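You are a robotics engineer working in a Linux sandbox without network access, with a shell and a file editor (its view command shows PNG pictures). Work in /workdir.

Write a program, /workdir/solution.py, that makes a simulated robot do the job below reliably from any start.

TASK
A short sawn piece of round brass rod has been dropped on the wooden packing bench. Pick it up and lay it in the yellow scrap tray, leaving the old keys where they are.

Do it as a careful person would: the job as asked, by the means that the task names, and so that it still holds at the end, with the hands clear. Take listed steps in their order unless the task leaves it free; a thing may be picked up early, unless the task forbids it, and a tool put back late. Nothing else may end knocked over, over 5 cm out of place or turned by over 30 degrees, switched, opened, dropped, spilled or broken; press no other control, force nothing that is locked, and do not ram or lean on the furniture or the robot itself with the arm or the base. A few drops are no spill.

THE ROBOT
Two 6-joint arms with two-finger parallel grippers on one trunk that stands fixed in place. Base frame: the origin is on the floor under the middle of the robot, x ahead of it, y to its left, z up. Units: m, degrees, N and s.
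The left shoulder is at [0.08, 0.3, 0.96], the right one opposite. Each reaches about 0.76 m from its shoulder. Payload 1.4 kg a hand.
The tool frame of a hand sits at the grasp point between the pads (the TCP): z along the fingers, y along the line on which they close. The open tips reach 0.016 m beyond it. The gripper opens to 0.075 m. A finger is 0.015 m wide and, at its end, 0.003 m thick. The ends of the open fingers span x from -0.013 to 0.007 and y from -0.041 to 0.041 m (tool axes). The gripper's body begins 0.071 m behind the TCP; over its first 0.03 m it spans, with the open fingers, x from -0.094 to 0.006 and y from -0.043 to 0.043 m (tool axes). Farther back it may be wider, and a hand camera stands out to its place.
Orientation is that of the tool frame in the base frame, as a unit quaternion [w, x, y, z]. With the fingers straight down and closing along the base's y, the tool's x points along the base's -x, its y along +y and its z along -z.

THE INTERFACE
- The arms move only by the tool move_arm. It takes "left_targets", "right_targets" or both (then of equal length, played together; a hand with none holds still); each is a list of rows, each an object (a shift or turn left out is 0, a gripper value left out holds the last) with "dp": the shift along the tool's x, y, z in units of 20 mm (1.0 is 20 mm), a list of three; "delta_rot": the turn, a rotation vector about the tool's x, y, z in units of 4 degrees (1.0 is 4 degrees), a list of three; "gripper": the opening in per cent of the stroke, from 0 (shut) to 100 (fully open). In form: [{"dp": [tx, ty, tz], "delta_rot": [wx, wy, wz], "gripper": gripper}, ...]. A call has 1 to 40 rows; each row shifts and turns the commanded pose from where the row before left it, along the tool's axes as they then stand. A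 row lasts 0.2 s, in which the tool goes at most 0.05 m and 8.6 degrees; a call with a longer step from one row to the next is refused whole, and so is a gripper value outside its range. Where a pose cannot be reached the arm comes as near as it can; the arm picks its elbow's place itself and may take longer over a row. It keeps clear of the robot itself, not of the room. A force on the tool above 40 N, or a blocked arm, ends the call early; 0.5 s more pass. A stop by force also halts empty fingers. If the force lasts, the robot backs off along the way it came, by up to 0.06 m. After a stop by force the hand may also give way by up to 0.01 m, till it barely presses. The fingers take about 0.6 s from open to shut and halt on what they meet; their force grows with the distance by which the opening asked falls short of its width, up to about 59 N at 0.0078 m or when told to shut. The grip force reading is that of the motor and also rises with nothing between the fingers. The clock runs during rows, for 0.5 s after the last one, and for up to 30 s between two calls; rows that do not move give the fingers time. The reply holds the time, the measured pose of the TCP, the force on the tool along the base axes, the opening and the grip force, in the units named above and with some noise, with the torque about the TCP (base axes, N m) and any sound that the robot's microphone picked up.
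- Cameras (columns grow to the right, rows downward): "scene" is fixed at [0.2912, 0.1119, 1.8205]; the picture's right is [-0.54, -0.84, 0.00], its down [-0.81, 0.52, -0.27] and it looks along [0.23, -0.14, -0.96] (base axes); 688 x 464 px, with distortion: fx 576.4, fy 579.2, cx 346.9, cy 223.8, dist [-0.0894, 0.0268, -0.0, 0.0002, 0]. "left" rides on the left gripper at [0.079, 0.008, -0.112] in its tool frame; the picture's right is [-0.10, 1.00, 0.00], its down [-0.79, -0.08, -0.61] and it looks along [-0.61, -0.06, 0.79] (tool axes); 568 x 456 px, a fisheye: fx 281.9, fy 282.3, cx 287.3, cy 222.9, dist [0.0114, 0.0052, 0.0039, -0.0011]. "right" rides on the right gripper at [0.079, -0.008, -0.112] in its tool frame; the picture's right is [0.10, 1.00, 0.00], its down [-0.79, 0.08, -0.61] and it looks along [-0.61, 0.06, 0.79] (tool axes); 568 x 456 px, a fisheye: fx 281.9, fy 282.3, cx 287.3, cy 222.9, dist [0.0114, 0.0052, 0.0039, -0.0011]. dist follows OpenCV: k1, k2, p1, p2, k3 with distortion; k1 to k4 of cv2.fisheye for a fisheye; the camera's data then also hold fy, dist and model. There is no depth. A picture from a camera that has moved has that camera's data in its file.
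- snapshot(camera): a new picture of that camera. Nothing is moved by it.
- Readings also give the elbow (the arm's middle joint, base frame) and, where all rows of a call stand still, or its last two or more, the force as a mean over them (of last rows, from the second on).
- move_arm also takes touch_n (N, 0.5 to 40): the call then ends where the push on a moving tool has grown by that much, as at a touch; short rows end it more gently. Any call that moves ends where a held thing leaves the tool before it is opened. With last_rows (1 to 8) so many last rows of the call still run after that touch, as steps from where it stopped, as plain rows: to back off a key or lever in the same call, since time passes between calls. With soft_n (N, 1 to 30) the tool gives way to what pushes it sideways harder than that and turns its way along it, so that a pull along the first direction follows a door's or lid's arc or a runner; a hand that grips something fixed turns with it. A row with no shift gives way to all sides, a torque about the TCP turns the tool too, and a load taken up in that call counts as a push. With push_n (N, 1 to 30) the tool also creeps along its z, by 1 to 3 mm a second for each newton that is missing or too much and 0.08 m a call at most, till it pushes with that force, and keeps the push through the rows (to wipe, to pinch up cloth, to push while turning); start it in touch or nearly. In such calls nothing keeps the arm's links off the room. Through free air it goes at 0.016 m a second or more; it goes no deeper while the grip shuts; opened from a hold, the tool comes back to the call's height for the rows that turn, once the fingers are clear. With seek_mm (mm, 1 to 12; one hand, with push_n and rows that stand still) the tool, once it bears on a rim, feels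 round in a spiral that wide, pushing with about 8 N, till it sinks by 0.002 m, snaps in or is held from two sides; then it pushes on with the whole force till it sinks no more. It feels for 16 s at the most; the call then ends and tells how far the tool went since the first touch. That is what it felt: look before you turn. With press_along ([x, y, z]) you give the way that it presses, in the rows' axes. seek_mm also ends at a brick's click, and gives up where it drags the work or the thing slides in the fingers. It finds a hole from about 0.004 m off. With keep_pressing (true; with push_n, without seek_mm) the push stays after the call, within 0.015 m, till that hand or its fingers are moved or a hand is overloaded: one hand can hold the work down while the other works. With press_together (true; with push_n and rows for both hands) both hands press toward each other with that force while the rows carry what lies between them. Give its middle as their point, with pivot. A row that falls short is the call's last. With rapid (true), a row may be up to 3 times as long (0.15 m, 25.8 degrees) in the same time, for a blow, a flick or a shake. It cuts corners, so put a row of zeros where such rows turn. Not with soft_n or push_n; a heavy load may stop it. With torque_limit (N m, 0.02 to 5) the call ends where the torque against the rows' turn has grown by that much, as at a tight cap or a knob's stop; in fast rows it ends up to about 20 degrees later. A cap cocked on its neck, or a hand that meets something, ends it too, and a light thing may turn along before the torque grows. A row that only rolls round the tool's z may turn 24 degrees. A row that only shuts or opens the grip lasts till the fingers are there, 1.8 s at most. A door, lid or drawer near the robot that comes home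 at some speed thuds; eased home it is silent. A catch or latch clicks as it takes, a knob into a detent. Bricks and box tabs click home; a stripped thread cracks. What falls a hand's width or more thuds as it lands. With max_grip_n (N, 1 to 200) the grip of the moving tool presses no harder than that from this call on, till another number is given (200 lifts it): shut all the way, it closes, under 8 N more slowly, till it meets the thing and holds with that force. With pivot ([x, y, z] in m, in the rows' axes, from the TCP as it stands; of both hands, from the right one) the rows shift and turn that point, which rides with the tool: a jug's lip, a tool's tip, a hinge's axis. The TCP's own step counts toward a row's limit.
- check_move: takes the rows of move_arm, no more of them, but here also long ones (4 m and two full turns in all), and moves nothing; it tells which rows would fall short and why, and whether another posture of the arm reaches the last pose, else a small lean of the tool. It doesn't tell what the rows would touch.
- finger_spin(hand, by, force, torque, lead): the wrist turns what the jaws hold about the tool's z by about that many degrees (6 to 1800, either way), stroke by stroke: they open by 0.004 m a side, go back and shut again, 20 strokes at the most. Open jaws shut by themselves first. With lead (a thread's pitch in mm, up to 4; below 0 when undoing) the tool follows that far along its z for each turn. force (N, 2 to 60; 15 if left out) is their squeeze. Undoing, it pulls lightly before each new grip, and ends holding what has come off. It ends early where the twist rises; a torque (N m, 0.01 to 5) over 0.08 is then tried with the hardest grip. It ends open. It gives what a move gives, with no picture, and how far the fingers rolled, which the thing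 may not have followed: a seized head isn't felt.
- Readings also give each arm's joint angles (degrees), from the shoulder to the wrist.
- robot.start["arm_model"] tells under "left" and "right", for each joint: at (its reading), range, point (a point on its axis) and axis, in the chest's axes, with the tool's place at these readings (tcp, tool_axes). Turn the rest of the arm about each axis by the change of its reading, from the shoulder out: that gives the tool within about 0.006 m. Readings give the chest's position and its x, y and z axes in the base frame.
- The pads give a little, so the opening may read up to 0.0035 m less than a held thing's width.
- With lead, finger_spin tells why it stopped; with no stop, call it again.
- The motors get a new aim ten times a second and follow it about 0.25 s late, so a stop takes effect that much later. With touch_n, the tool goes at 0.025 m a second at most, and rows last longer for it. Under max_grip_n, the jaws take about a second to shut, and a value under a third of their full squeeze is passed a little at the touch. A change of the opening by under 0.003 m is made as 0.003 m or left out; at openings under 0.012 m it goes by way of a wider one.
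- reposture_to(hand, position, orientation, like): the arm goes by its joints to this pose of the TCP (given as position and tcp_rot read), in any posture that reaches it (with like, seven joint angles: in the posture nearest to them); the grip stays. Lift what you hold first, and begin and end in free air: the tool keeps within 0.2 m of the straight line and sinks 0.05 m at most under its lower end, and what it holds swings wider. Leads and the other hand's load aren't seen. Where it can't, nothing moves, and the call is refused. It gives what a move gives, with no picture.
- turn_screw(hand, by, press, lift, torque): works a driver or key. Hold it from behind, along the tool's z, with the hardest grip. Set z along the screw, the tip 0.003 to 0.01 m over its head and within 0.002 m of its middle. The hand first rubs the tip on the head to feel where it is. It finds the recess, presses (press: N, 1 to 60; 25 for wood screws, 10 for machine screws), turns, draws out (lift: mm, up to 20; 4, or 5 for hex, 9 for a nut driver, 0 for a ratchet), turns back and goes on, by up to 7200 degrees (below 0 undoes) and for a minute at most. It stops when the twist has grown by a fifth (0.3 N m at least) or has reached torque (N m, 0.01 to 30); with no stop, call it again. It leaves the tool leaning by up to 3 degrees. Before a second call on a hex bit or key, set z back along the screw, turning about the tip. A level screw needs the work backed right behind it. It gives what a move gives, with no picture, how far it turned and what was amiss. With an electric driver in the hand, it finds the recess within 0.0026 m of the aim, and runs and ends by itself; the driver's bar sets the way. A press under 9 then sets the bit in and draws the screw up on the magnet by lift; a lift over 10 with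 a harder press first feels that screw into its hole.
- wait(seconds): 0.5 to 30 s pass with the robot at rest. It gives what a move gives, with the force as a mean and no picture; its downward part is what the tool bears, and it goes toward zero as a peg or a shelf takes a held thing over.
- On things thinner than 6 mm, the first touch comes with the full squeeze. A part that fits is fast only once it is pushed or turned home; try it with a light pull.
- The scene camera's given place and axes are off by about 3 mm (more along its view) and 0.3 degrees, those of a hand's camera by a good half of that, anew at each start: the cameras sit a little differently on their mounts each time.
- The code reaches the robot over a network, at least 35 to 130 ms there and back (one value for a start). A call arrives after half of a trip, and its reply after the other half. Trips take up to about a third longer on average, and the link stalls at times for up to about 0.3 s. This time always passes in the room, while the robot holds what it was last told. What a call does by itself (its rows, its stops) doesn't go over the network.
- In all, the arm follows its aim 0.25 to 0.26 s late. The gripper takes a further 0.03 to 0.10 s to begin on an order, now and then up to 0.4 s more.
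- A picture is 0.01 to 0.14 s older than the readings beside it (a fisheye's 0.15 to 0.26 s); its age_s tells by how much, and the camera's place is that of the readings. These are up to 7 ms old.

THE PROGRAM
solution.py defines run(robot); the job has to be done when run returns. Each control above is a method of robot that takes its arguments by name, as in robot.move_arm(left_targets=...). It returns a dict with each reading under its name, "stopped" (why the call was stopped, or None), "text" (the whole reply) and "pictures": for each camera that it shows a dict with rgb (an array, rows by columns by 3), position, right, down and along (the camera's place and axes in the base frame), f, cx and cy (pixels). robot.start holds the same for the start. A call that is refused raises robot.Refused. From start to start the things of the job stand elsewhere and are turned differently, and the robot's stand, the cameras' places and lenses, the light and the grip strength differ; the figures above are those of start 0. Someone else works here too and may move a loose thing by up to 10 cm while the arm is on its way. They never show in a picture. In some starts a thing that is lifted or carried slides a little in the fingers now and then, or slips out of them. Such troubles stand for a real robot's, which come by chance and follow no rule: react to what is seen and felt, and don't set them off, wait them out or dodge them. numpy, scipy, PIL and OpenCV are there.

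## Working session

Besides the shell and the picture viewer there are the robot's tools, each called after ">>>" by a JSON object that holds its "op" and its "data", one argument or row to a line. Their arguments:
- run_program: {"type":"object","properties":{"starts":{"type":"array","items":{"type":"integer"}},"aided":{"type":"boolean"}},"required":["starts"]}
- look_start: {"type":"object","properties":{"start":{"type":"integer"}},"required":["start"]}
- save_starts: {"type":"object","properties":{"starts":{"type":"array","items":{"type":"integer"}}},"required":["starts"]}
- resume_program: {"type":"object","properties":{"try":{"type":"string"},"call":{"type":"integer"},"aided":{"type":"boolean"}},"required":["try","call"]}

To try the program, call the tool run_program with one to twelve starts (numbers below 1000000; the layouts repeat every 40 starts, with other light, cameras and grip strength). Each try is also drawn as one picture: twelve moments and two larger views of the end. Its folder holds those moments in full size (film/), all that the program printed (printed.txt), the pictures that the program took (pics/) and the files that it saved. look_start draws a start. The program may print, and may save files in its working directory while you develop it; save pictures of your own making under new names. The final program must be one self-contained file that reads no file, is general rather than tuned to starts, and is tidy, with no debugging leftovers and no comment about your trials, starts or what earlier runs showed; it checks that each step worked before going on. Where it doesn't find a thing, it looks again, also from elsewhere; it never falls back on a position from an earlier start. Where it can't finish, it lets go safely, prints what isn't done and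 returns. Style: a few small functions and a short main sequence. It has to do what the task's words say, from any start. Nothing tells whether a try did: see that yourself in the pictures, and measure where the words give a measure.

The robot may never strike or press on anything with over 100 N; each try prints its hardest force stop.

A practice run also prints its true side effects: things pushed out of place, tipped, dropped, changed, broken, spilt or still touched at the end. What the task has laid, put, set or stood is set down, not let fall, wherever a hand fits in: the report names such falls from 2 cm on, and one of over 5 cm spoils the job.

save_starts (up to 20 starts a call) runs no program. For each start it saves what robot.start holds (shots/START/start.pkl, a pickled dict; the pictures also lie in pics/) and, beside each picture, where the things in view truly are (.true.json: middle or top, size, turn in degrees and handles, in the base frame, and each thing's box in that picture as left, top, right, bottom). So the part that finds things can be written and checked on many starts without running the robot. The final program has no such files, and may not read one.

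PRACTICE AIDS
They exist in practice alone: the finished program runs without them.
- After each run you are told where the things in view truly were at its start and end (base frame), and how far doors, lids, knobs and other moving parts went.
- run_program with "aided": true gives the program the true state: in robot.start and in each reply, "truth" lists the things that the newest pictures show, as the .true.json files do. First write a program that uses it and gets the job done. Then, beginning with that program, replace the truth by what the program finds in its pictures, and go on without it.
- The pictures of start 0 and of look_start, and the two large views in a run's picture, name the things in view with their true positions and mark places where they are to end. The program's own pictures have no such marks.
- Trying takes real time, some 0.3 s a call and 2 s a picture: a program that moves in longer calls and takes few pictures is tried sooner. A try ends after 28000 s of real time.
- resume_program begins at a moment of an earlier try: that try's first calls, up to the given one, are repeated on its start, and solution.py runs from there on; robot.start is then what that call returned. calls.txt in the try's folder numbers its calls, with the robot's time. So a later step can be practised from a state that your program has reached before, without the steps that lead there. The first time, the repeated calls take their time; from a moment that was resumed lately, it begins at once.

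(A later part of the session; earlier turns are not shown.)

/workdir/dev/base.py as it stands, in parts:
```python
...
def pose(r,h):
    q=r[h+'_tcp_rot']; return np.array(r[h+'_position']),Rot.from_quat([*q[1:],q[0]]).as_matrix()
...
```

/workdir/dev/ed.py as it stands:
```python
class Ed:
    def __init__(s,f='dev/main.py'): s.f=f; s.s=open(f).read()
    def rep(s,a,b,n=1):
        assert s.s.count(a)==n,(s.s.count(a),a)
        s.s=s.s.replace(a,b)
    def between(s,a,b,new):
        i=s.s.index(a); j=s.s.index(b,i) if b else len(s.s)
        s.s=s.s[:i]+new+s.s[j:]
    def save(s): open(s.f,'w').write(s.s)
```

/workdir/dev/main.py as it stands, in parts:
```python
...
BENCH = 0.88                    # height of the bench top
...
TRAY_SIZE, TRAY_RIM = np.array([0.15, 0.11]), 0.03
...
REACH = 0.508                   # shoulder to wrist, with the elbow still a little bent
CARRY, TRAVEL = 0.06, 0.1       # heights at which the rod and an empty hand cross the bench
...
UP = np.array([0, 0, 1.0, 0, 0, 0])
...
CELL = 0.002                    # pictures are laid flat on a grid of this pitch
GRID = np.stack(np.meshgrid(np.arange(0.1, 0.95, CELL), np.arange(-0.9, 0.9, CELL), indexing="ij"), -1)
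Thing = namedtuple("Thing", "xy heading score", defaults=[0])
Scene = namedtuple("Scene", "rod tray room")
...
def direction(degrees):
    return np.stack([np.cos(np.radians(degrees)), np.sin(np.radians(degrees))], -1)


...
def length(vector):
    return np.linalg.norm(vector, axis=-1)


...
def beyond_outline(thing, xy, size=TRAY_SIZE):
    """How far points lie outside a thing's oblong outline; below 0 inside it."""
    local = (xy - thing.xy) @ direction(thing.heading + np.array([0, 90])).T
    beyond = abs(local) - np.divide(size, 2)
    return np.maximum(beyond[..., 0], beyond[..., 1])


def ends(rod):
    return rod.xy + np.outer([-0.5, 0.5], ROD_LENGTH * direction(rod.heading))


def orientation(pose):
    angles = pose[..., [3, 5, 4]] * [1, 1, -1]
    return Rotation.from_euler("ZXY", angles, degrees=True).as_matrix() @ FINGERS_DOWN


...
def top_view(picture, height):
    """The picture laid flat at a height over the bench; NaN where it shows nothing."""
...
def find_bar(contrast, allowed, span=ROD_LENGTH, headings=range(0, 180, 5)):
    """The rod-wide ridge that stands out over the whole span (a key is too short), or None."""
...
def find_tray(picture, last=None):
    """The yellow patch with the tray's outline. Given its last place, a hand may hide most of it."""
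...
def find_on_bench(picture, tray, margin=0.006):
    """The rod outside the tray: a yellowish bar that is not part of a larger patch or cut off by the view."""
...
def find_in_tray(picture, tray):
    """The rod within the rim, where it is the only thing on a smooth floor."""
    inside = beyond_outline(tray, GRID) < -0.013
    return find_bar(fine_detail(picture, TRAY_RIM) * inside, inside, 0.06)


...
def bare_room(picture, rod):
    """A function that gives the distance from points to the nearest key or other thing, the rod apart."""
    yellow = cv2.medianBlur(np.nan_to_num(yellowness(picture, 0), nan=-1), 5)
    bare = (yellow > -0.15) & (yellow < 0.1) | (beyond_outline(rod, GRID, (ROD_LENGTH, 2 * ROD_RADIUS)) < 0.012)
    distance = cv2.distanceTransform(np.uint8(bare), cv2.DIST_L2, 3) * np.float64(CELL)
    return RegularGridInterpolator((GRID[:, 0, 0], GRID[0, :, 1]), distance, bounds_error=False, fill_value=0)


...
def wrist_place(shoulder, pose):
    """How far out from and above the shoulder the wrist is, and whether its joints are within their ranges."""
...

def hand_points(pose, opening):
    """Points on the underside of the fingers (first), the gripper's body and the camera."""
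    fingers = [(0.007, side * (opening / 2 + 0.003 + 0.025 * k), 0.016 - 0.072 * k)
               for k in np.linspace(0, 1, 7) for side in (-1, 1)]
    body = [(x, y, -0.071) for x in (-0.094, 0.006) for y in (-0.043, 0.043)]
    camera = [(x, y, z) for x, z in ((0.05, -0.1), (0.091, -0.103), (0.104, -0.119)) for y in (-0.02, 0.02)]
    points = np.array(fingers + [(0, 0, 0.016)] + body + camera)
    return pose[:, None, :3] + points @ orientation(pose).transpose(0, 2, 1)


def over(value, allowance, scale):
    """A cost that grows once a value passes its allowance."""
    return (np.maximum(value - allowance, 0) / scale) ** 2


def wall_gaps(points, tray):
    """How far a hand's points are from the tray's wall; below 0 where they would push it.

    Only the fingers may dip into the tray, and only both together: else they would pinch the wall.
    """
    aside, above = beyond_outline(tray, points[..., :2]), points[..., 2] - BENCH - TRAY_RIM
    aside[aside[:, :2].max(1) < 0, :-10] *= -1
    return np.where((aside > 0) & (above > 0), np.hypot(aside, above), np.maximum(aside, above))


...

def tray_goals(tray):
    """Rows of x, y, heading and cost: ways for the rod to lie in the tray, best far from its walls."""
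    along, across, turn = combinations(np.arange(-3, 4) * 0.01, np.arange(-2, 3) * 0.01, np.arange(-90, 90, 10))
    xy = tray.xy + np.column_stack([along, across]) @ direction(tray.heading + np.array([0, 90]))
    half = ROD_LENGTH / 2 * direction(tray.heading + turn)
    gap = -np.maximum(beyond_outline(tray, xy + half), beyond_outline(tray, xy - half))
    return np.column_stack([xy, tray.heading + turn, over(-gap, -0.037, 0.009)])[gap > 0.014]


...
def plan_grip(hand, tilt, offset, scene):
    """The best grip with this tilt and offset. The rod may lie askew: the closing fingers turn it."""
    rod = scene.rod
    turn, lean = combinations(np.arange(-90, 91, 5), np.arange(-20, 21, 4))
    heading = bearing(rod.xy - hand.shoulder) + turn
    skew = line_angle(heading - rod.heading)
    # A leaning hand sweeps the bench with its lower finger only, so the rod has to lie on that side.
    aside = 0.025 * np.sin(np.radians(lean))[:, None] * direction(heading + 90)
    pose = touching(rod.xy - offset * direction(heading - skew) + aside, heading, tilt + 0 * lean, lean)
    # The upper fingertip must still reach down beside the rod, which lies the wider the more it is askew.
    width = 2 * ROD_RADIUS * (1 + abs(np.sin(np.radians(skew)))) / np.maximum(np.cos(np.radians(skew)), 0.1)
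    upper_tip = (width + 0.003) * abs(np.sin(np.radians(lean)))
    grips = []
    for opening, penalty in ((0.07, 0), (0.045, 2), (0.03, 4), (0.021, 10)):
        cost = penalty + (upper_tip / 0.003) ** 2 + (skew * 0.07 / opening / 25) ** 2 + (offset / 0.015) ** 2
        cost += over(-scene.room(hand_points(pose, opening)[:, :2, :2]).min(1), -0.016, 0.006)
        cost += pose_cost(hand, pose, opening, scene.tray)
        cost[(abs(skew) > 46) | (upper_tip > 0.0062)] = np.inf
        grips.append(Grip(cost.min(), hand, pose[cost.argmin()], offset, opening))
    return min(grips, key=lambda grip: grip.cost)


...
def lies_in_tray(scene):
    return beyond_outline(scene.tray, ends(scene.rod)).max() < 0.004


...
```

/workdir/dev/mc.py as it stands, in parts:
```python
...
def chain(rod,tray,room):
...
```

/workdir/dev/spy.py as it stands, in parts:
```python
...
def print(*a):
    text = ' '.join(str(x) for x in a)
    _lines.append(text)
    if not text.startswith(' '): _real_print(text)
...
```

```bash
cd /workdir && for s in 011_start14 011_start15 011_start18 011_start36 011_start37 011_start5 013_start24; do echo "== $s"; grep -E "lay |height|TRAY|let_go|sink" runs/$s/log.txt | tail -12 | cut -c1-200; done
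```

```text
== 011_start14
  19.0 l sink.move              [0.6064, 0.21, 0.8913] e[ 1. -2.  8.] F[ 2. -1.  2.] w0.0698 g0  ROD [0.614, 0.21, 0.886] y-151.0 t0
  20.0 l sink.move              [0.6068, 0.2113, 0.8887] e[ 1. -0. 19.] F[ 6. -4.  7.] w0.0698 g0  ROD [0.614, 0.21, 0.886] y-151.0 t0
  20.8 l sink.move              [0.6067, 0.2111, 0.8883] e[ 1. -1. 22.] F[ 5. -3.  8.] w0.0698 g0  ROD [0.614, 0.21, 0.886] y-151.0 t0
   lay 8.61425360290186 [  0.6585  -0.0484   0.8981 -93.      35.      45.    ] felt -0.009921467763081226 rod [ 0.6585 -0.0484] Thing(xy=array([ 0.65, -0.06]), heading=87)
  36.6 l sink.move              [0.6569, -0.0465, 0.9119] e[-2.  2.  4.] F[-1.  2.  2.] w0.0113 g52  ROD [0.653, -0.06, 0.922] y90.0 t49
  37.8 l sink.move              [0.657, -0.0464, 0.8941] e[-2.  2.  4.] F[-0.  0.  1.] w0.0113 g52  ROD [0.653, -0.061, 0.904] y90.0 t49
  39.0 l sink.move              [0.6617, -0.0494, 0.8893] e[ 3. -1. 17.] F[0. 1. 2.] w0.0113 g52  ROD [0.658, -0.063, 0.901] y90.0 t51
  39.8 l sink.move              [0.6636, -0.0499, 0.8888] e[ 5. -1. 22.] F[ 2. -1.  3.] w0.0113 g52  ROD [0.66, -0.064, 0.901] y90.0 t52
   height 0.0006043541638540706
  40.8 l let_go.move            [0.6626, -0.0499, 0.8888] e[ 4. -1.  6.] F[ 5. -3. -0.] w0.0113 g52  ROD [0.659, -0.064, 0.9] y89.0 t51 TRAY [0.647, -0.062] y87.0
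  42.0 l let_go.move            [0.6661, -0.0508, 0.8956] e[ 8. -2. 13.] F[ 4. -2.  1.] w0.0281 g0  ROD [0.682, -0.066, 0.889] y88.0 t89 TRAY [0.646, -0.063] y88.0
  44.6 l lift.move              [0.6585, -0.0464, 0.9627] e[0. 2. 7.] F[ 8. -4.  3.] w0.0281 g0  ROD [0.677, -0.061, 0.889] y89.0 t90 TRAY [0.641, -0.058] y89.0
== 011_start15
   2.4 l travel.move            [0.3199, 0.3002, 0.979] e[-0. -0. -1.] F[4. 0. 2.] w0.0750 g0  ROD [0.645, 0.218, 0.886] y121.0 t0 TRAY [0.653, -0.055] y-62.0
  28.8 l sink.move              [0.5856, 0.2103, 0.9083] e[-2. -1. -9.] F[ 9. -1.  1.] w0.0701 g0  ROD [0.589, 0.202, 0.886] y122.0 t0
  30.4 l sink.move              [0.5855, 0.2099, 0.9046] e[-2. -1. 18.] F[6. 1. 8.] w0.0701 g0  ROD [0.589, 0.202, 0.886] y122.0 t0
  31.1 l sink.move              [0.5856, 0.2099, 0.9042] e[-2. -1. 22.] F[6. 0. 9.] w0.0699 g0  ROD [0.589, 0.202, 0.886] y122.0 t0
   lay 9.228426962410897 [  0.6498  -0.0395   0.8981 -73.      35.      45.    ] felt 0.007378532236918756 rod [ 0.6498 -0.0395] Thing(xy=array([ 0.656, -0.052]), heading=117)
  44.1 l sink.move              [0.6513, -0.0414, 0.9161] e[ 1. -2. -9.] F[ 6. -4. -0.] w0.0112 g52  ROD [0.664, -0.042, 0.893] y104.0 t45 TRAY [0.656, -0.056] y-62.0
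  45.6 l sink.move              [0.6593, -0.0444, 0.9141] e[ 9. -5. 20.] F[ 8. -6.  4.] w0.0112 g52  ROD [0.674, -0.045, 0.893] y105.0 t49 TRAY [0.666, -0.06] y-63.0
  46.4 l sink.move              [0.6589, -0.0443, 0.9143] e[ 9. -5. 22.] F[ 6. -5.  2.] w0.0112 g52  ROD [0.674, -0.045, 0.893] y105.0 t49
   height 0.008804354163854056
  47.5 l let_go.move            [0.6543, -0.041, 0.9151] e[ 4. -1.  7.] F[-4.  2. -0.] w0.0112 g52  ROD [0.669, -0.042, 0.893] y105.0 t47
  48.7 l let_go.move            [0.6558, -0.0413, 0.9208] e[ 6. -2. 12.] F[-2.  2. -0.] w0.0282 g0  ROD [0.673, -0.04, 0.889] y105.0 t0 TRAY [0.665, -0.061] y-62.0
  51.2 l lift.move              [0.6456, -0.0358, 0.99] e[-0.  1.  9.] F[-9.  6. -2.] w0.0282 g0  ROD [0.673, -0.04, 0.889] y105.0 t0 TRAY [0.664, -0.061] y-62.0
== 011_start18
  18.4 l sink.move              [0.6391, 0.1022, 0.9071] e[ 0. -0.  9.] F[ 7. -2.  4.] w0.0700 g0  ROD [0.574, 0.125, 0.886] y-159.0 t1
  19.3 l sink.move              [0.6391, 0.1025, 0.9063] e[ 0.  0. 21.] F[ 7. -3.  8.] w0.0700 g0  ROD [0.574, 0.125, 0.886] y-159.0 t1
  38.3 l sink.move              [0.5675, 0.1232, 0.9096] e[-1.  1. -8.] F[ 6. -3.  1.] w0.0700 g0  ROD [0.574, 0.125, 0.886] y-159.0 t1
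  39.8 l sink.move              [0.5675, 0.1227, 0.8964] e[-1.  1.  9.] F[ 6. -3.  7.] w0.0700 g0  ROD [0.574, 0.125, 0.886] y-159.0 t1
  40.8 l sink.move              [0.5679, 0.1237, 0.8956] e[-1.  2. 21.] F[ 2. -2.  9.] w0.0700 g0  ROD [0.574, 0.125, 0.886] y-159.0 t1
   lay 9.5797260150007 [   0.6384   -0.0727    0.8981 -103.       35.       45.    ] felt -0.0016214677630812524 rod [ 0.6384 -0.0727] Thing(xy=array([ 0.652, -0.096]), heading=117)
  56.8 l sink.move              [0.6338, -0.072, 0.9165] e[-5.  1.  0.] F[ 6. -4.  2.] w0.0112 g56  ROD [0.637, -0.08, 0.906] y80.0 t44
  58.2 l sink.move              [0.638, -0.0749, 0.9085] e[-0. -2. 14.] F[ 2. -1.  3.] w0.0112 g56  ROD [0.641, -0.083, 0.899] y80.0 t46
  59.1 l sink.move              [0.6406, -0.0768, 0.9087] e[ 2. -4. 22.] F[ 3. -2.  5.] w0.0112 g56  ROD [0.644, -0.085, 0.9] y80.0 t47
   height 0.012204354163854014
  60.3 l let_go.move            [0.6384, -0.0755, 0.9083] e[ 0. -3.  6.] F[-6.  3. -1.] w0.0112 g56  ROD [0.642, -0.083, 0.899] y80.0 t46 TRAY [0.649, -0.092] y116.0
  62.3 l let_go.move            [0.6406, -0.0779, 0.9159] e[ 2. -5. 13.] F[-2.  0.  0.] w0.0281 g0  ROD [0.659, -0.088, 0.889] y91.0 t1 TRAY [0.648, -0.092] y116.0
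== 011_start36
  17.8 l sink.move              [0.5962, 0.1284, 0.9038] e[-1. -0.  3.] F[ 7. -3.  3.] w0.0700 g0  ROD [0.664, 0.105, 0.886] y-131.0 t0
  19.0 l sink.move              [0.5959, 0.1289, 0.9028] e[-2.  0. 21.] F[ 5. -4. 10.] w0.0700 g0  ROD [0.664, 0.105, 0.886] y-131.0 t0
  39.4 l sink.move              [0.6471, 0.0915, 0.9325] e[-1. -1.  4.] F[ 7. -3.  2.] w0.0700 g0  ROD [0.664, 0.105, 0.886] y-131.0 t0
  40.7 l sink.move              [0.6491, 0.09, 0.9154] e[ 0. -2.  5.] F[ 8. -4.  2.] w0.0700 g0  ROD [0.664, 0.105, 0.886] y-131.0 t0
  41.9 l sink.move              [0.6506, 0.0912, 0.9049] e[ 2. -0. 12.] F[ 6. -4.  6.] w0.0700 g0  ROD [0.664, 0.105, 0.886] y-131.0 t0
  42.9 l sink.move              [0.6505, 0.091, 0.9045] e[ 1. -1. 22.] F[-5.  1.  6.] w0.0700 g0  ROD [0.664, 0.105, 0.886] y-131.0 t0
   lay 11.094672862026968 [  0.6638  -0.0486   0.8979 -79.      40.      45.    ] felt -0.00045003416805922125 rod [ 0.6657 -0.0584] Thing(xy=array([ 0.68, -0.07]), heading=81)
  58.5 l sink.move              [0.6605, -0.0468, 0.9115] e[-3.  2. -6.] F[ 4. -2.  1.] w0.0112 g49  ROD [0.673, -0.067, 0.9] y103.0 t66
  59.9 l sink.move              [0.667, -0.0508, 0.9104] e[ 3. -2. 21.] F[0. 0. 3.] w0.0112 g51  ROD [0.68, -0.072, 0.902] y103.0 t68 TRAY [0.676, -0.068] y-100.0
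   height 0.012991186657554055
  60.9 l let_go.move            [0.6655, -0.0496, 0.9105] e[ 2. -1.  6.] F[-7.  4. -1.] w0.0112 g50  ROD [0.678, -0.071, 0.901] y103.0 t68 TRAY [0.675, -0.068] y-100.0
  62.9 l let_go.move            [0.6692, -0.0503, 0.9181] e[ 5. -2. 14.] F[-1.  1.  0.] w0.0282 g0  ROD [0.692, -0.068, 0.889] y101.0 t1 TRAY [0.673, -0.07] y-99.0
== 011_start37
  38.6 l let_go.move            [0.5275, -0.0029, 0.8932] e[ 6. -0.  6.] F[0. 1. 0.] w0.0283 g0  ROD [0.537, -0.005, 0.886] y-164.0 t0
  57.3 r sink.move              [0.5102, -0.0092, 0.921] e[ 0. -0.  4.] F[2. 2. 3.] w0.0700 g0  ROD [0.537, -0.005, 0.886] y-164.0 t0
  58.5 r sink.move              [0.5094, -0.0092, 0.9051] e[-1. -0.  6.] F[1. 1. 2.] w0.0700 g0  ROD [0.537, -0.005, 0.886] y-164.0 t0
  59.6 r sink.move              [0.5109, -0.0091, 0.9002] e[ 1. -0. 17.] F[-2. -0.  6.] w0.0700 g0  ROD [0.537, -0.005, 0.886] y-164.0 t0
  60.4 r sink.move              [0.5108, -0.009, 0.9001] e[ 1.  0. 22.] F[2. 3. 7.] w0.0700 g0  ROD [0.537, -0.005, 0.886] y-164.0 t0
   lay 7.551175671476498 [  0.6714  -0.1045   0.8991 -25.      35.      30.    ] felt 0.002978532236918796 rod [ 0.6896 -0.113 ] Thing(xy=array([ 0.712, -0.108]), heading=15)
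  73.5 r sink.move              [0.6682, -0.1038, 0.9079] e[ -3.   1. -14.] F[10.  3.  1.] w0.0112 g56  ROD [0.693, -0.112, 0.892] y154.0 t29
  75.3 r sink.move              [0.6828, -0.099, 0.906] e[11.  6. 20.] F[12.  4.  4.] w0.0112 g56  ROD [0.709, -0.107, 0.894] y154.0 t33 TRAY [0.718, -0.109] y-164.0
   height 0.003943841730176589
  76.3 r let_go.move            [0.6777, -0.1008, 0.9061] e[6. 4. 6.] F[-8. -2. -2.] w0.0112 g56  ROD [0.704, -0.108, 0.893] y154.0 t32 TRAY [0.713, -0.11] y-164.0
  78.3 r let_go.move            [0.6805, -0.0979, 0.9111] e[ 9.  7. 11.] F[0. 0. 0.] w0.0283 g0  ROD [0.705, -0.105, 0.889] y152.0 t0 TRAY [0.713, -0.111] y-164.0
  80.9 r lift.move              [0.6671, -0.1036, 0.9786] e[1. 3. 7.] F[-14.  -4.  -4.] w0.0283 g0  ROD [0.704, -0.105, 0.889] y152.0 t0 TRAY [0.712, -0.111] y-164.0
== 011_start5
 130.3 l sink.move              [0.7792, 0.099, 0.9388] e[-4. -5. 20.] F[-8.  2. -2.] w0.0000 g0 stopped in row 4 (left hand): the force on the tool passed its limit at 40 N (the readings are from aft
 150.4 l sink.move              [0.7801, 0.0983, 0.96] e[-0.  1. 41.] F[-1.  1. -1.] w0.0000 g0 stopped in row 4 (left hand): the force on the tool passed its limit at 40 N (the readings are from afte
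 170.1 l sink.move              [0.7848, 0.1053, 0.9678] e[ 1. -4. 49.] F[-34.   9.   3.] w0.0000 g0  ROD [0.82, 0.078, 0.886] y155.0 t0
 172.0 l sink.move              [0.7772, 0.1065, 0.97] e[-3. -4. 24.] F[-20.   5.  -6.] w0.0000 g0  ROD [0.82, 0.078, 0.886] y155.0 t0
 195.6 l sink.move              [0.7776, 0.0946, 0.9554] e[-3. -3. 36.] F[-2.  0. -1.] w0.0000 g0  ROD [0.82, 0.078, 0.886] y155.0 t0
 196.7 l sink.move              [0.7784, 0.0939, 0.9814] e[-0. -5. 48.] F[ 3. -1.  0.] w0.0000 g0  ROD [0.82, 0.078, 0.886] y155.0 t0
 220.1 l sink.move              [0.7774, 0.0937, 0.9697] e[-2. -3. 50.] F[-10.   3.  -2.] w0.0000 g0  ROD [0.82, 0.078, 0.886] y155.0 t0
 221.7 l sink.move              [0.7747, 0.0934, 0.9904] e[-1. -4. 43.] F[ 9. -2. -0.] w0.0000 g0  ROD [0.82, 0.078, 0.886] y155.0 t0
 245.4 l sink.move              [0.7775, 0.0922, 0.9626] e[-2. -5. 43.] F[-6.  2. -1.] w0.0000 g0  ROD [0.82, 0.078, 0.886] y155.0 t0
 246.7 l sink.move              [0.7753, 0.0937, 0.994] e[-2. -4. 53.] F[-10.   2.  -2.] w0.0000 g0  ROD [0.82, 0.078, 0.886] y155.0 t0
 270.5 l sink.move              [0.7785, 0.0922, 0.9705] e[-2. -5. 51.] F[-14.   5.  -2.] w0.0000 g0  ROD [0.82, 0.078, 0.886] y155.0 t0
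 272.1 l sink.move              [0.7748, 0.0929, 0.9901] e[-1. -5. 42.] F[10. -2.  0.] w0.0000 g0  ROD [0.82, 0.078, 0.886] y155.0 t0
== 013_start24
 113.0 r carry.move             [0.62, -0.0775, 0.9199] e[ -6.   4. -29.] F[-12.  -4.  -3.] w0.0112 g60  ROD [0.611, -0.079, 0.916] y23.0 t8 TRAY [0.661, -0.125] y28.0
   lay 0.7287498767476263 [  0.652   -0.1307   0.8984  37.      40.     -15.    ] felt -0.007456224357709429 rod [ 0.652  -0.1307] Thing(xy=array([ 0.658, -0.118]), heading=27)
 116.9 r carry.move             [0.6506, -0.1243, 0.9188] e[ -1.   6. -32.] F[10.  3.  1.] w0.0112 g60  ROD [0.645, -0.129, 0.916] y38.0 t19 TRAY [0.689, -0.171] y26.0
   lay 0.7222412103009679 [ 0.6611 -0.1696  0.8968 10.     40.      0.    ] felt -0.007456224357709429 rod [ 0.6611 -0.1696] Thing(xy=array([ 0.67 , -0.168]), heading=0)
 121.0 r carry.move             [0.6518, -0.1683, 0.9211] e[ -2.   3. -28.] F[-3. -1. -1.] w0.0112 g60  ROD [0.643, -0.17, 0.918] y15.0 t8 TRAY [0.692, -0.181] y27.0
 125.5 r sink.move              [0.6636, -0.1657, 0.8959] e[  2.   4. -13.] F[ 1. -0.  4.] w0.0112 g61  ROD [0.655, -0.168, 0.894] y15.0 t6
 127.2 r sink.move              [0.6806, -0.1619, 0.8909] e[19.  8. 17.] F[4. 2. 7.] w0.0112 g60  ROD [0.673, -0.164, 0.89] y15.0 t2
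 128.0 r sink.move              [0.6828, -0.1614, 0.8897] e[22.  8. 21.] F[1. 0. 7.] w0.0112 g60  ROD [0.675, -0.164, 0.89] y15.0 t2
   height 0.00040000000000006697
 128.9 r let_go.move            [0.6818, -0.1618, 0.8911] e[21.  8.  7.] F[-0.  1.  2.] w0.0112 g60  ROD [0.674, -0.164, 0.89] y15.0 t2
 130.1 r let_go.move            [0.6819, -0.1628, 0.8907] e[21.  7.  7.] F[-1.  0.  4.] w0.0283 g0  ROD [0.674, -0.163, 0.889] y14.0 t0 TRAY [0.691, -0.18] y27.0
 132.4 r lift.move              [0.6504, -0.1705, 0.9244] e[ -3.   1. -26.] F[-7. -2. -1.] w0.0283 g0  ROD [0.673, -0.163, 0.889] y15.0 t0 TRAY [0.689, -0.18] y27.0
```

```bash
cd /workdir && python3 - <<'EOF'
import sys
sys.path.insert(0,'dev')
from ed import Ed
e=Ed()
e.between('''def hand_points(pose, opening):''','''def over(value, allowance, scale):''','''def hand_points(pose, opening):
    """Points at the fingertips, along the fingers' outer edges, and under the gripper's body and camera."""
    fingers = [(x, side * (opening / 2 + 0.003 + 0.025 * k), 0.016 - 0.072 * k)
               for k in np.linspace(0, 1, 9) for side in (-1, 1) for x in (-0.011, 0.007)]
    body = [(x, y, -0.071) for x in (-0.094, 0.006) for y in (-0.043, 0.043)]
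    camera = [(x, y, z) for x, z in ((0.05, -0.1), (0.091, -0.103), (0.104, -0.119)) for y in (-0.02, 0.02)]
    points = pose[:, None, :3] + np.array(fingers + body + camera) @ orientation(pose).transpose(0, 2, 1)
    return points[:, :4], points[:, :len(fingers)], points[:, len(fingers):]


''')
e.between('''def wall_gaps(points, tray):''','''def tray_goals(tray):''','''def wall_gap(points, tray, side=1):
    """How far points stay from the tray's wall, from outside or (side -1) inside; below 0 they would push it."""
    aside, above = side * beyond_outline(tray, points[..., :2]), points[..., 2] - BENCH - TRAY_RIM
    return np.where((aside > 0) & (above > 0), np.hypot(aside, above), np.maximum(aside, above)).min(1)


def pose_cost(hand, pose, opening, tray):
    """The cost of stretching the arm and of bringing the hand near the bench or the tray's wall."""
    out, up, allowed = wrist_place(hand.shoulder, pose)
    allowed &= wrist_place(hand.shoulder, pose + (TRAVEL - 0.015) * UP)[2]
    distance = np.hypot(out, up)
    tips, fingers, body = hand_points(pose, opening)
    # Both fingers must come down on the same side of the wall, or they would pinch it.
    side = np.sign(beyond_outline(tray, tips[:, :1, :2]))
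    tray_gap = np.minimum(wall_gap(fingers, tray, side), wall_gap(body, tray))
    bench_gap = body[..., 2].min(1) - BENCH
    allowed &= (distance < REACH) & (wall_gap(tips, tray, side) > 0.003) & (tray_gap > -0.008) & (bench_gap > 0.004)
    cost = (over(distance, 0.49, 0.012) + over(-bench_gap, -0.04, 0.012)
            + over(-tray_gap, -0.025, 0.008) + over(-tray_gap, -0.006, 0.002))
    return np.where(allowed, cost, np.inf)


''')
e.rep('''hand_points(pose, opening)[:, :2, :2]).min(1)''','''hand_points(pose, opening)[0][..., :2]).min(1)''')
e.save()
EOF
cd /workdir && time OMP_NUM_THREADS=1 python3 dev/mc.py 0 > /tmp/new2.txt; diff /tmp/new.txt /tmp/new2.txt | grep '^>' ; OMP_NUM_THREADS=1 python3 dev/t20.py
```

```text
> 1 gap-1000 [0.517 0.154] 30  | R 2.3 a40 b8 g0 s10 w70 > T 4.4 b-15
> 2 gap-1000 [0.592 0.301] 35  | L 0.6 a20 b-8 g0 s0 w70 > T 1.9 b30
> 5 gap-1000 [0.806 0.092] 155  | DRAW L 10.0 b68 d0.506 tip [-10.   3.] | L 9.7 a45 b20 g-4 s20 w70 > [ 0.55 -0.02] 16.2 b0 | R 0.0 a35 b0 g0 s0 w70 > T 7.6 b-30
> 6 gap-1000 [0.534 0.036] 135  | R 2.1 a40 b4 g30 s0 w70 > T 0.1 b0
> 7 gap-1000 [0.696 0.158] 155  | L 3.4 a45 b0 g2 s20 w70 > T 5.3 b0
> 8 gap-1000 [0.626 0.108] 10  | L 4.0 a35 b-4 g-13 s0 w45 > T 2.4 b30
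> 13 gap-1000 [0.745 0.159] 10  | DRAW L 0.9 b56 d0.500 tip [30. -3.] | L 0.2 a40 b0 g-5 s0 w70 > [ 0.53 -0.  ] 10.2 b0 | R 0.1 a40 b0 g0 s0 w70 > T 0.8 b15
> 14 gap-1000 [0.614 0.212] 25  | L 0.0 a35 b0 g1 s0 w70 > [ 0.51 -0.  ] 8.9 b-15 | R 0.0 a35 b0 g0 s0 w70 > T 2.9 b-30
> 15 gap-1000 [0.647 0.22 ] 120  | L 1.2 a35 b8 g12 s0 w70 > T 9.5 b45
> 18 gap-1000 [0.656 0.113] 20  | L 1.3 a40 b-4 g-12 s10 w70 > [ 0.51 -0.  ] 11.0 b0 | R 0.0 a30 b0 g0 s0 w70 > T 5.5 b30
> 19 gap-1000 [0.522 0.084] 90  | R 0.9 a40 b-4 g-10 s10 w70 > T 2.8 b-15
> 22 gap-1000 [0.498 0.076] 110  | R 2.1 a35 b-8 g-19 s10 w70 > T 0.1 b0
> 24 gap-1000 [0.579 0.244] 120  | L 0.1 a40 b0 g-1 s0 w70 > [0.51 0.03] 7.9 b0 | R 0.2 a40 b0 g-4 s0 w70 > T 0.3 b0
> 25 gap-1000 [0.636 0.133] 160  | L 0.1 a40 b0 g-1 s0 w70 > [0.53 0.05] 9.4 b0 | R 0.1 a35 b0 g-5 s0 w70 > T 0.0 b0
> 27 gap-1000 [ 0.67  -0.012] 45  | DRAW L 0.4 b-53 d0.500 tip [30.  0.] | R 2.4 a40 b0 g-18 s0 w70 > T 0.1 b0
> 29 gap-1000 [0.697 0.047] 35  | DRAW L 0.4 b53 d0.500 tip [30.  0.] | R 5.0 a45 b0 g0 s20 w70 > T 3.1 b0
> 35 gap-1000 [0.546 0.112] 165  | R 4.4 a40 b12 g20 s10 w70 > T 2.7 b15
> 36 gap-1000 [0.602 0.135] 50  | L 0.5 a40 b-4 g-11 s0 w70 > [ 0.51 -0.02] 15.8 b0 | R 0.4 a35 b0 g0 s10 w70 > T 7.6 b-30
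> 37 gap-1000 [0.631 0.107] 55  | L 2.9 a40 b-8 g-28 s0 w70 > [ 0.53 -0.04] 15.5 b-15 | R 0.0 a30 b0 g0 s0 w70 > T 9.6 b45
> 39 gap-1000 [0.661 0.056] 50  | L 8.4 a45 b-8 g-42 s0 w70 > [0.51 0.03] 8.0 b0 | R 0.0 a35 b0 g0 s0 w70 > T 0.0 b0
5 R t35 o0 c6.9 lean -30 gap 1.0 | R t35 o0 c7.6 lean -30 gap 6.4
7 R t35 o10 c1.5 lean 15 gap 13.7 | R t35 o10 c1.4 lean 15 gap 13.7 | OLD PLAN c5.4 lean 0 gap 11.9
14 R t35 o10 c2.6 lean -30 gap 11.5 | R t35 o10 c2.6 lean -30 gap 11.5 | OLD PLAN c8.6 lean 45 gap 0.0
15 R t35 o10 c7.0 lean -30 gap 0.0 | L t30 o0 c9.3 lean 45 gap 1.6 | OLD PLAN c9.2 lean 45 gap 0.0
18 R t20 o10 c5.1 lean 30 gap 7.6 | R t20 o10 c5.2 lean 30 gap 7.6 | OLD PLAN c9.4 lean 45 gap 0.0
24 R t40 o10 c0.1 lean 0 gap 22.2 | R t40 o10 c0.1 lean 0 gap 20.5 | OLD PLAN c7.9 lean -30 gap 0.0
25 R t30 o10 c0.0 lean 0 gap 20.9 | R t30 o10 c0.0 lean 0 gap 20.9 | OLD PLAN c7.0 lean 30 gap 0.0
30 R t20 o10 c0.0 lean 0 gap 20.9 | R t30 o10 c0.0 lean 0 gap 20.9 | OLD PLAN c5.2 lean -30 gap 7.9
33 R t30 o10 c0.0 lean 0 gap 20.9 | R t30 o10 c0.0 lean 0 gap 20.9 | OLD PLAN c5.3 lean -30 gap 7.9
36 R t35 o0 c7.3 lean -30 gap 0.0 | R t35 o10 c7.6 lean -30 gap 4.8 | OLD PLAN c9.1 lean 45 gap 0.0
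37 R t35 o10 c9.2 lean 30 gap 0.0 | R t30 o0 c9.6 lean 45 gap 1.6 | OLD PLAN c15.4 lean -15 gap 61.9
real	1m54.459s
user	3m25.295s
sys	0m2.922s
```

```bash
cd /workdir && cat > dev/mc2.py <<'EOF'
import pickle,sys
from multiprocessing import Pool
from main import *
from mc import chain,H
def job(i):
    p=pickle.load(open(f'shots/{i}/start.pkl','rb'))['pictures']['scene']
    tray=find_tray(p); rod=find_on_bench(p,tray); room=bare_room(p,rod); rng=np.random.default_rng(i+int(sys.argv[2])); res=[]
    while len(res)<int(sys.argv[1]):
        xy=tray.xy+rng.uniform(-.14,.14,2)
        h=tray.heading+90*rng.integers(2)+rng.normal()*15
        r=Thing(xy,h)
        gap=beyond_outline(tray,r.xy+np.outer(np.linspace(-.04,.04,9),direction(r.heading))).min()
        if .008<gap<.03 and min(length(xy-h.shoulder) for h in H)<.64 and xy[0]>.46: res.append((i,gap,beyond_outline(tray,xy),*chain(r,tray,room),r,tray))
    return res
if __name__=='__main__':
    R=sum(Pool().map(job,range(40)),[])
    for i,gap,mid,ok,out,r,t in sorted(R,key=lambda x:x[2]): print(i,'gap%.0f mid%.0f'%(gap*1e3,mid*1e3),r.xy,round(r.heading),out)
    print(sum(x[3] for x in R),len(R))
EOF
time OMP_NUM_THREADS=1 python3 dev/mc2.py 2 0 | cut -c1-190
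```

```text
27 gap9 mid10 [ 0.615 -0.156] 91  | DRAW L 46.5 b50 d0.506 tip [-0. 17.] HITS TRAY -36 | R 15.5 a35 b-8 g-8 s0 w30 > T 0.1 b0
34 gap10 mid10 [0.586 0.119] 148  | L 8.6 a40 b-4 g-41 s20 w70 > T 0.5 b0
20 gap11 mid13 [0.491 0.095] 54  | L 6.5 a20 b4 g45 s20 w70 > T 0.6 b15
11 gap10 mid15 [ 0.476 -0.144] 232  | R 2.0 a40 b0 g-26 s10 w70 > T 0.1 b0
22 gap9 mid15 [ 0.531 -0.146] 159  | DRAW L 26.1 b47 d0.504 tip [29.  8.] | R 1.0 a40 b0 g20 s0 w70 > T 0.1 b0
17 gap16 mid16 [0.611 0.066] 140  | DRAW R 29.2 b-41 d0.507 tip [20.  2.] HITS TRAY -54 | L 10.5 a30 b4 g0 s0 w45 > T 0.6 b15
29 gap13 mid17 [ 0.521 -0.183] 116  | R 13.1 a35 b0 g-42 s20 w70 > T 0.1 b0
39 gap12 mid17 [ 0.506 -0.167] 137  | DRAW L 21.3 b44 d0.484 tip [20. -1.] | R 2.2 a35 b0 g36 s0 w70 > T 0.0 b0
2 gap9 mid18 [ 0.492 -0.182] 175  | R 24.9 a40 b-12 g20 s20 w30 > T 0.5 b0
8 gap11 mid20 [ 0.526 -0.108] 107  | R 1.8 a40 b0 g-24 s10 w70 > T 0.9 b-15
4 gap13 mid20 [0.478 0.094] 245  | R 21.8 a40 b-4 g-6 s20 w21 > T 1.9 b15
36 gap16 mid20 [0.617 0.003] 70  | L 9.8 a45 b8 g42 s20 w70 > [ 0.51 -0.02] 17.2 b0 | R 0.4 a35 b0 g0 s10 w70 > T 7.6 b-30
13 gap21 mid21 [ 0.553 -0.073] 254  | DRAW L 8.3 b47 d0.430 tip [12. -3.] | R 2.7 a40 b0 g-10 s0 w45 > T 0.8 b15
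3 gap19 mid21 [ 0.614 -0.034] 156  | R 2.5 a40 b12 g0 s10 w70 > T 1.0 b15
9 gap10 mid22 [ 0.5   -0.121] 117  | R 5.6 a35 b0 g-45 s20 w70 > T 0.1 b0
0 gap16 mid23 [ 0.478 -0.018] 201  | R 0.6 a35 b0 g-17 s0 w70 > T 1.4 b-15
19 gap19 mid26 [0.595 0.045] 45  | DRAW R 2.2 b-47 d0.474 tip [30.  0.] | R 5.8 a40 b0 g-42 s20 w70 > T 2.9 b0
28 gap19 mid26 [ 0.604 -0.03 ] 136  | DRAW L 1.1 b47 d0.469 tip [30. -3.] | L 4.6 a40 b0 g12 s10 w45 > T 1.1 b15
25 gap21 mid26 [ 0.471 -0.074] 40  | R 11.2 a35 b0 g-31 s20 w70 > T 0.1 b0
6 gap17 mid26 [ 0.586 -0.302] 160  | R 2.7 a30 b0 g-20 s-20 w70 > T 0.0 b0
5 gap10 mid28 [ 0.628 -0.08 ] 93  | R 6.7 a35 b-20 g-11 s-20 w70 > T 7.3 b-30
12 gap27 mid28 [ 0.54  -0.052] 167  | L 8.7 a35 b8 g-38 s-20 w70 > T 0.0 b0
21 gap12 mid29 [0.509 0.372] 130  | L 10.8 a20 b-4 g43 s-20 w70 > T 0.0 b0
36 gap26 mid29 [ 0.593 -0.098] 77  | R 11.4 a35 b-4 g-41 s20 w70 > T 6.8 b-30
20 gap16 mid29 [0.626 0.023] 41  | L 12.6 a40 b-8 g-42 s0 w70 > T 1.7 b15
31 gap25 mid30 [ 0.685 -0.246] 62  | R 12.3 a35 b-20 g-2 s20 w30 > T 0.9 b-15
2 gap20 mid30 [0.525 0.016] 147  | L 4.6 a30 b0 g-38 s20 w70 > T 2.3 b30
0 gap10 mid30 [ 0.475 -0.032] 212  | R 0.6 a35 b0 g-18 s0 w70 > T 1.4 b-15
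23 gap21 mid31 [0.604 0.107] 135  | L 10.9 a30 b8 g-4 s20 w30 > T 2.3 b30
37 gap27 mid31 [ 0.605 -0.047] 41  | R 4.8 a45 b0 g-26 s20 w70 > T 8.2 b0
30 gap9 mid31 [ 0.59  -0.003] 116  | L 1.5 a35 b8 g9 s10 w70 > T 3.1 b-30
3 gap29 mid32 [ 0.593 -0.046] 253  | R 6.7 a35 b-16 g7 s-20 w70 > T 2.8 b30
9 gap28 mid32 [0.494 0.033] 39  | R 9.2 a35 b-4 g-6 s10 w30 > T 0.0 b0
35 gap24 mid33 [ 0.539 -0.123] 120  | R 10.8 a40 b4 g-44 s20 w70 > T 2.8 b15
10 gap30 mid33 [ 0.543 -0.021] 32  | R 9.3 a40 b-4 g-11 s10 w30 > T 0.1 b0
15 gap29 mid34 [0.611 0.045] 214  | DRAW R 0.1 b-47 d0.487 tip [30. -0.] | R 2.5 a40 b0 g-31 s10 w70 > T 10.1 b0
32 gap25 mid34 [ 0.472 -0.04 ] 124  | L 9.2 a35 b8 g1 s0 w30 > T 0.3 b-15
18 gap22 mid36 [ 0.563 -0.125] 137  | R 6.0 a30 b4 g2 s10 w30 > T 5.5 b30
17 gap27 mid37 [ 0.488 -0.044] 127  | R 7.7 a35 b4 g-45 s20 w70 > T 2.1 b15
7 gap28 mid38 [ 0.558 -0.151] 124  | R 7.2 a40 b0 g-42 s10 w70 > T 1.8 b15
38 gap12 mid38 [ 0.589 -0.253] 40  | R 0.1 a40 b0 g0 s0 w70 > T 0.1 b0
30 gap14 mid39 [ 0.629 -0.013] 10  | R 6.2 a40 b-4 g21 s10 w70 > T 0.1 b0
7 gap15 mid40 [0.586 0.052] 128  | L 0.1 a40 b0 g1 s0 w70 > [0.51 0.03] 7.5 b0 | R 0.0 a35 b0 g0 s0 w70 > T 1.7 b15
4 gap23 mid40 [0.477 0.168] 169  | L 0.0 a35 b0 g3 s0 w70 > T 0.0 b0
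26 gap20 mid43 [ 0.477 -0.147] 72  | R 0.1 a40 b0 g-1 s0 w70 > T 0.1 b0
38 gap28 mid44 [ 0.545 -0.189] 97  | R 2.9 a40 b0 g-33 s10 w70 > T 0.1 b0
14 gap19 mid47 [ 0.582 -0.179] 108  | R 1.6 a35 b-8 g-19 s0 w70 > T 2.9 b-30
14 gap19 mid48 [ 0.574 -0.179] 96  | R 0.5 a35 b-4 g-12 s0 w70 > T 2.9 b-30
19 gap9 mid48 [0.526 0.023] 114  | R 3.3 a35 b-20 g0 s0 w70 > T 3.8 b-30
34 gap9 mid49 [0.599 0.156] 233  | L 1.2 a30 b-12 g-2 s0 w70 > T 0.2 b15
1 gap12 mid50 [0.631 0.038] 76  | L 6.1 a45 b4 g43 s0 w70 > [ 0.49 -0.  ] 9.0 b0 | R 0.0 a20 b0 g0 s0 w70 > T 1.9 b-30
15 gap12 mid50 [ 0.572 -0.122] 224  | R 0.0 a30 b0 g0 s0 w70 > T 10.3 b30
16 gap13 mid51 [ 0.624 -0.038] 224  | R 2.6 a35 b-8 g-8 s10 w70 > T 0.3 b15
18 gap12 mid51 [ 0.57  -0.173] 199  | R 0.1 a20 b0 g0 s0 w70 > T 5.3 b30
23 gap15 mid52 [ 0.524 -0.116] 83  | R 0.1 a40 b0 g0 s0 w70 > T 0.1 b0
12 gap13 mid52 [0.65 0.1 ] 154  | L 3.8 a35 b-8 g12 s10 w70 > T 0.3 b15
33 gap16 mid52 [0.485 0.011] 155  | R 0.0 a35 b0 g1 s0 w70 > T 0.0 b0
11 gap13 mid53 [ 0.479 -0.063] 147  | R 0.0 a30 b0 g-2 s0 w70 > T 0.0 b0
25 gap13 mid53 [ 0.469 -0.037] 139  | R 6.1 a35 b8 g4 s-20 w45 > T 0.0 b0
10 gap15 mid54 [ 0.601 -0.222] 135  | R 0.4 a30 b4 g3 s0 w70 > T 0.0 b0
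31 gap17 mid55 [ 0.599 -0.28 ] 57  | R 0.0 a35 b0 g0 s0 w70 > T 0.3 b-15
35 gap15 mid55 [ 0.536 -0.011] 134  | R 1.1 a35 b4 g22 s0 w70 > T 2.4 b30
21 gap17 mid55 [0.529 0.398] 213  | L 0.0 a20 b0 g-1 s0 w70 > T 0.0 b0
39 gap15 mid55 [ 0.495 -0.011] 139  | R 0.2 a35 b4 g4 s0 w70 > T 0.0 b0
26 gap21 mid55 [ 0.499 -0.017] 122  | R 0.9 a35 b4 g20 s0 w70 > T 0.2 b0
8 gap16 mid56 [0.546 0.116] 79  | L 0.3 a30 b4 g10 s0 w70 > T 2.3 b30
22 gap17 mid56 [0.557 0.075] 92  | L 0.2 a35 b4 g3 s0 w70 > T 2.4 b30
24 gap17 mid56 [0.619 0.06 ] 123  | L 0.3 a40 b4 g4 s0 w70 > [0.51 0.03] 7.7 b0 | R 0.2 a40 b0 g-4 s0 w70 > T 0.3 b0
37 gap16 mid56 [ 0.59  -0.161] 13  | R 0.0 a30 b0 g1 s0 w70 > T 9.6 b45
6 gap19 mid58 [ 0.653 -0.297] 161  | R 0.4 a35 b4 g4 s0 w70 > T 0.1 b0
29 gap18 mid58 [ 0.476 -0.178] 16  | R 7.1 a30 b0 g0 s0 w70 > T 0.0 b0
33 gap20 mid59 [ 0.584 -0.194] 143  | R 0.1 a30 b0 g-1 s0 w70 > T 0.0 b0
16 gap20 mid60 [ 0.604 -0.3  ] 125  | R 0.2 a30 b4 g4 s0 w70 > T 0.2 b15
1 gap25 mid63 [ 0.505 -0.048] 168  | R 0.0 a20 b0 g1 s0 w70 > T 1.9 b-30
13 gap23 mid63 [ 0.661 -0.216] 250  | R 1.9 a40 b-4 g-26 s0 w70 > T 0.8 b15
27 gap26 mid64 [ 0.565 -0.27 ] 74  | R 0.1 a35 b0 g-5 s0 w70 > T 0.1 b0
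28 gap25 mid65 [0.532 0.003] 219  | L 0.9 a40 b-4 g-11 s10 w70 > T 1.1 b15
24 gap28 mid67 [0.533 0.034] 110  | R 2.0 a40 b-8 g-19 s0 w70 > T 0.3 b0
5 gap28 mid68 [ 0.567 -0.219] 169  | R 0.0 a35 b0 g0 s0 w70 > T 7.6 b-30
32 gap29 mid69 [0.58  0.144] 117  | L 0.0 a35 b0 g1 s0 w70 > T 0.3 b-15
80 80
real	2m14.407s
user	4m12.083s
sys	0m3.743s
```

```bash
cd /workdir && python3 - <<'EOF'
import sys
sys.path.insert(0,'dev')
from ed import Ed
e=Ed()
e.rep('''        cost += pose_cost(hand, pose + part * pull, 0, scene.tray) / 6
        cost += over(-scene.room(ends(rod) + part * pull[:, None, :2]).min(1), -0.025, 0.008)
''','''        room = scene.room(np.linspace(*ends(rod), 3) + part * pull[:, None, :2]).min(1)
        cost += pose_cost(hand, pose + part * pull, 0, scene.tray) / 6
        cost += np.where(room > 0, over(-room, -0.025, 0.008), np.inf)
''')
e.save()
EOF
cd /workdir && time OMP_NUM_THREADS=1 python3 dev/mc.py 3 > /tmp/new3.txt; grep -E "DRAW|NO|LOOP|draws" /tmp/new3.txt | cut -c1-200
```

```text
0 gap-1000 [0.73  0.084] 135  | DRAW L 1.0 b56 d0.505 tip [30. -3.] | L 0.7 a40 b0 g7 s10 w70 > T 2.0 b15
0 gap178 [0.806 0.037] 135  | NO DRAW r=0.790
5 gap-1000 [0.806 0.092] 155  | DRAW L 10.0 b68 d0.506 tip [-10.   3.] | L 9.7 a45 b20 g-4 s20 w70 > [ 0.55 -0.02] 16.2 b0 | R 0.0 a35 b0 g0 s0 w70 > T 7.6 b-30
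5 gap117 [0.838 0.009] 155  | NO DRAW r=0.830
9 gap-1000 [0.674 0.088] 70  | DRAW L 0.1 b-47 d0.491 tip [30. -3.] | L 3.7 a40 b-4 g-43 s0 w70 > T 3.6 b-15
13 gap-1000 [0.745 0.159] 10  | DRAW L 0.9 b56 d0.500 tip [30. -3.] | L 0.2 a40 b0 g-5 s0 w70 > [ 0.53 -0.  ] 10.2 b0 | R 0.1 a40 b0 g0 s0 w70 > T 0.8 b15
27 gap-1000 [ 0.67  -0.012] 45  | DRAW L 0.4 b-53 d0.500 tip [30.  0.] | R 2.4 a40 b0 g-18 s0 w70 > T 0.1 b0
29 gap-1000 [0.697 0.047] 35  | DRAW L 0.4 b53 d0.500 tip [30.  0.] | R 5.0 a45 b0 g0 s20 w70 > T 3.1 b0
158 160 draws 25
real	5m40.966s
user	9m59.652s
sys	0m5.690s
```

```bash
cd /workdir && cat > dev/t21.py <<'EOF'
import pickle,sys,glob
from main import *
tiles=[]
for d in sorted(glob.glob('runs/020_*')):
    for k,(who,cam,r,last) in enumerate(pickle.load(open(d+'/log.pkl','rb'))):
        if cam!='scene': continue
        T=[t for t in r['truth'] if t['name']=='brass scrap tray' and 'centre' in t]; R=[t for t in r['truth'] if t['name']=='plug follower' and 'centre' in t]
        if not T or not R: continue
        tt=Thing(np.array(T[0]['centre'][:2]),T[0]['yaw']); rr=Thing(np.array(R[0]['centre'][:2]),R[0]['yaw'])
        b=beyond_outline(tt,np.linspace(*ends(rr),3))
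        if b[1]>0 or R[0]['centre'][2]<0.888: continue
        p=r['pictures']['scene']; tray=find_tray(p) or tt
        rod=find_in_tray(p,tray)
        print(d,k,np.round(b*1e3),'%.3f'%find_bar.score,rod and lies_in_tray(Scene(rod,tray,None)))
        v=top_view(p,TRAY_RIM); i,j=np.round((tray.xy-GRID[0,0])/CELL).astype(int)
        tiles.append(cv2.resize(np.uint8(np.nan_to_num(v[i-50:i+50,j-50:j+50])),None,fx=2.5,fy=2.5,interpolation=cv2.INTER_CUBIC))
while len(tiles)%6: tiles.append(0*tiles[0])
cv2.imwrite('/tmp/tiles.png',np.vstack([np.hstack(tiles[i:i+6]) for i in range(0,len(tiles),6)])[...,::-1])
EOF
OMP_NUM_THREADS=1 python3 dev/t21.py
```

```text
runs/020_start1012 6 [ -6. -20. -25.] 0.106 True
runs/020_start1012 7 [ -5. -11. -12.] 0.097 True
runs/020_start1012 8 [ -6. -24. -31.] 0.087 True
runs/020_start1012 9 [ -8. -18. -18.] 0.088 True
runs/020_start1012 10 [ -8. -12. -11.] 0.106 True
runs/020_start1012 11 [ -9. -12. -12.] 0.112 True
runs/020_start1012 12 [-11. -22. -14.] 0.101 True
runs/020_start1012 13 [-11. -13. -14.] 0.102 True
runs/020_start1020 2 [-47. -36.  -7.] 0.081 True
runs/020_start1022 6 [-24. -23.  -9.] 0.100 True
runs/020_start1022 7 [-11. -11.  -8.] 0.045 None
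runs/020_start1022 8 [-13. -12. -10.] 0.045 None
runs/020_start1022 9 [-11. -10. -10.] 0.045 None
runs/020_start1022 10 [-10. -10. -10.] 0.045 None
runs/020_start1022 11 [-10. -10. -10.] 0.045 None
runs/020_start1022 12 [-12. -11.  -9.] 0.045 None
runs/020_start1022 13 [-11. -11. -11.] 0.045 None
```

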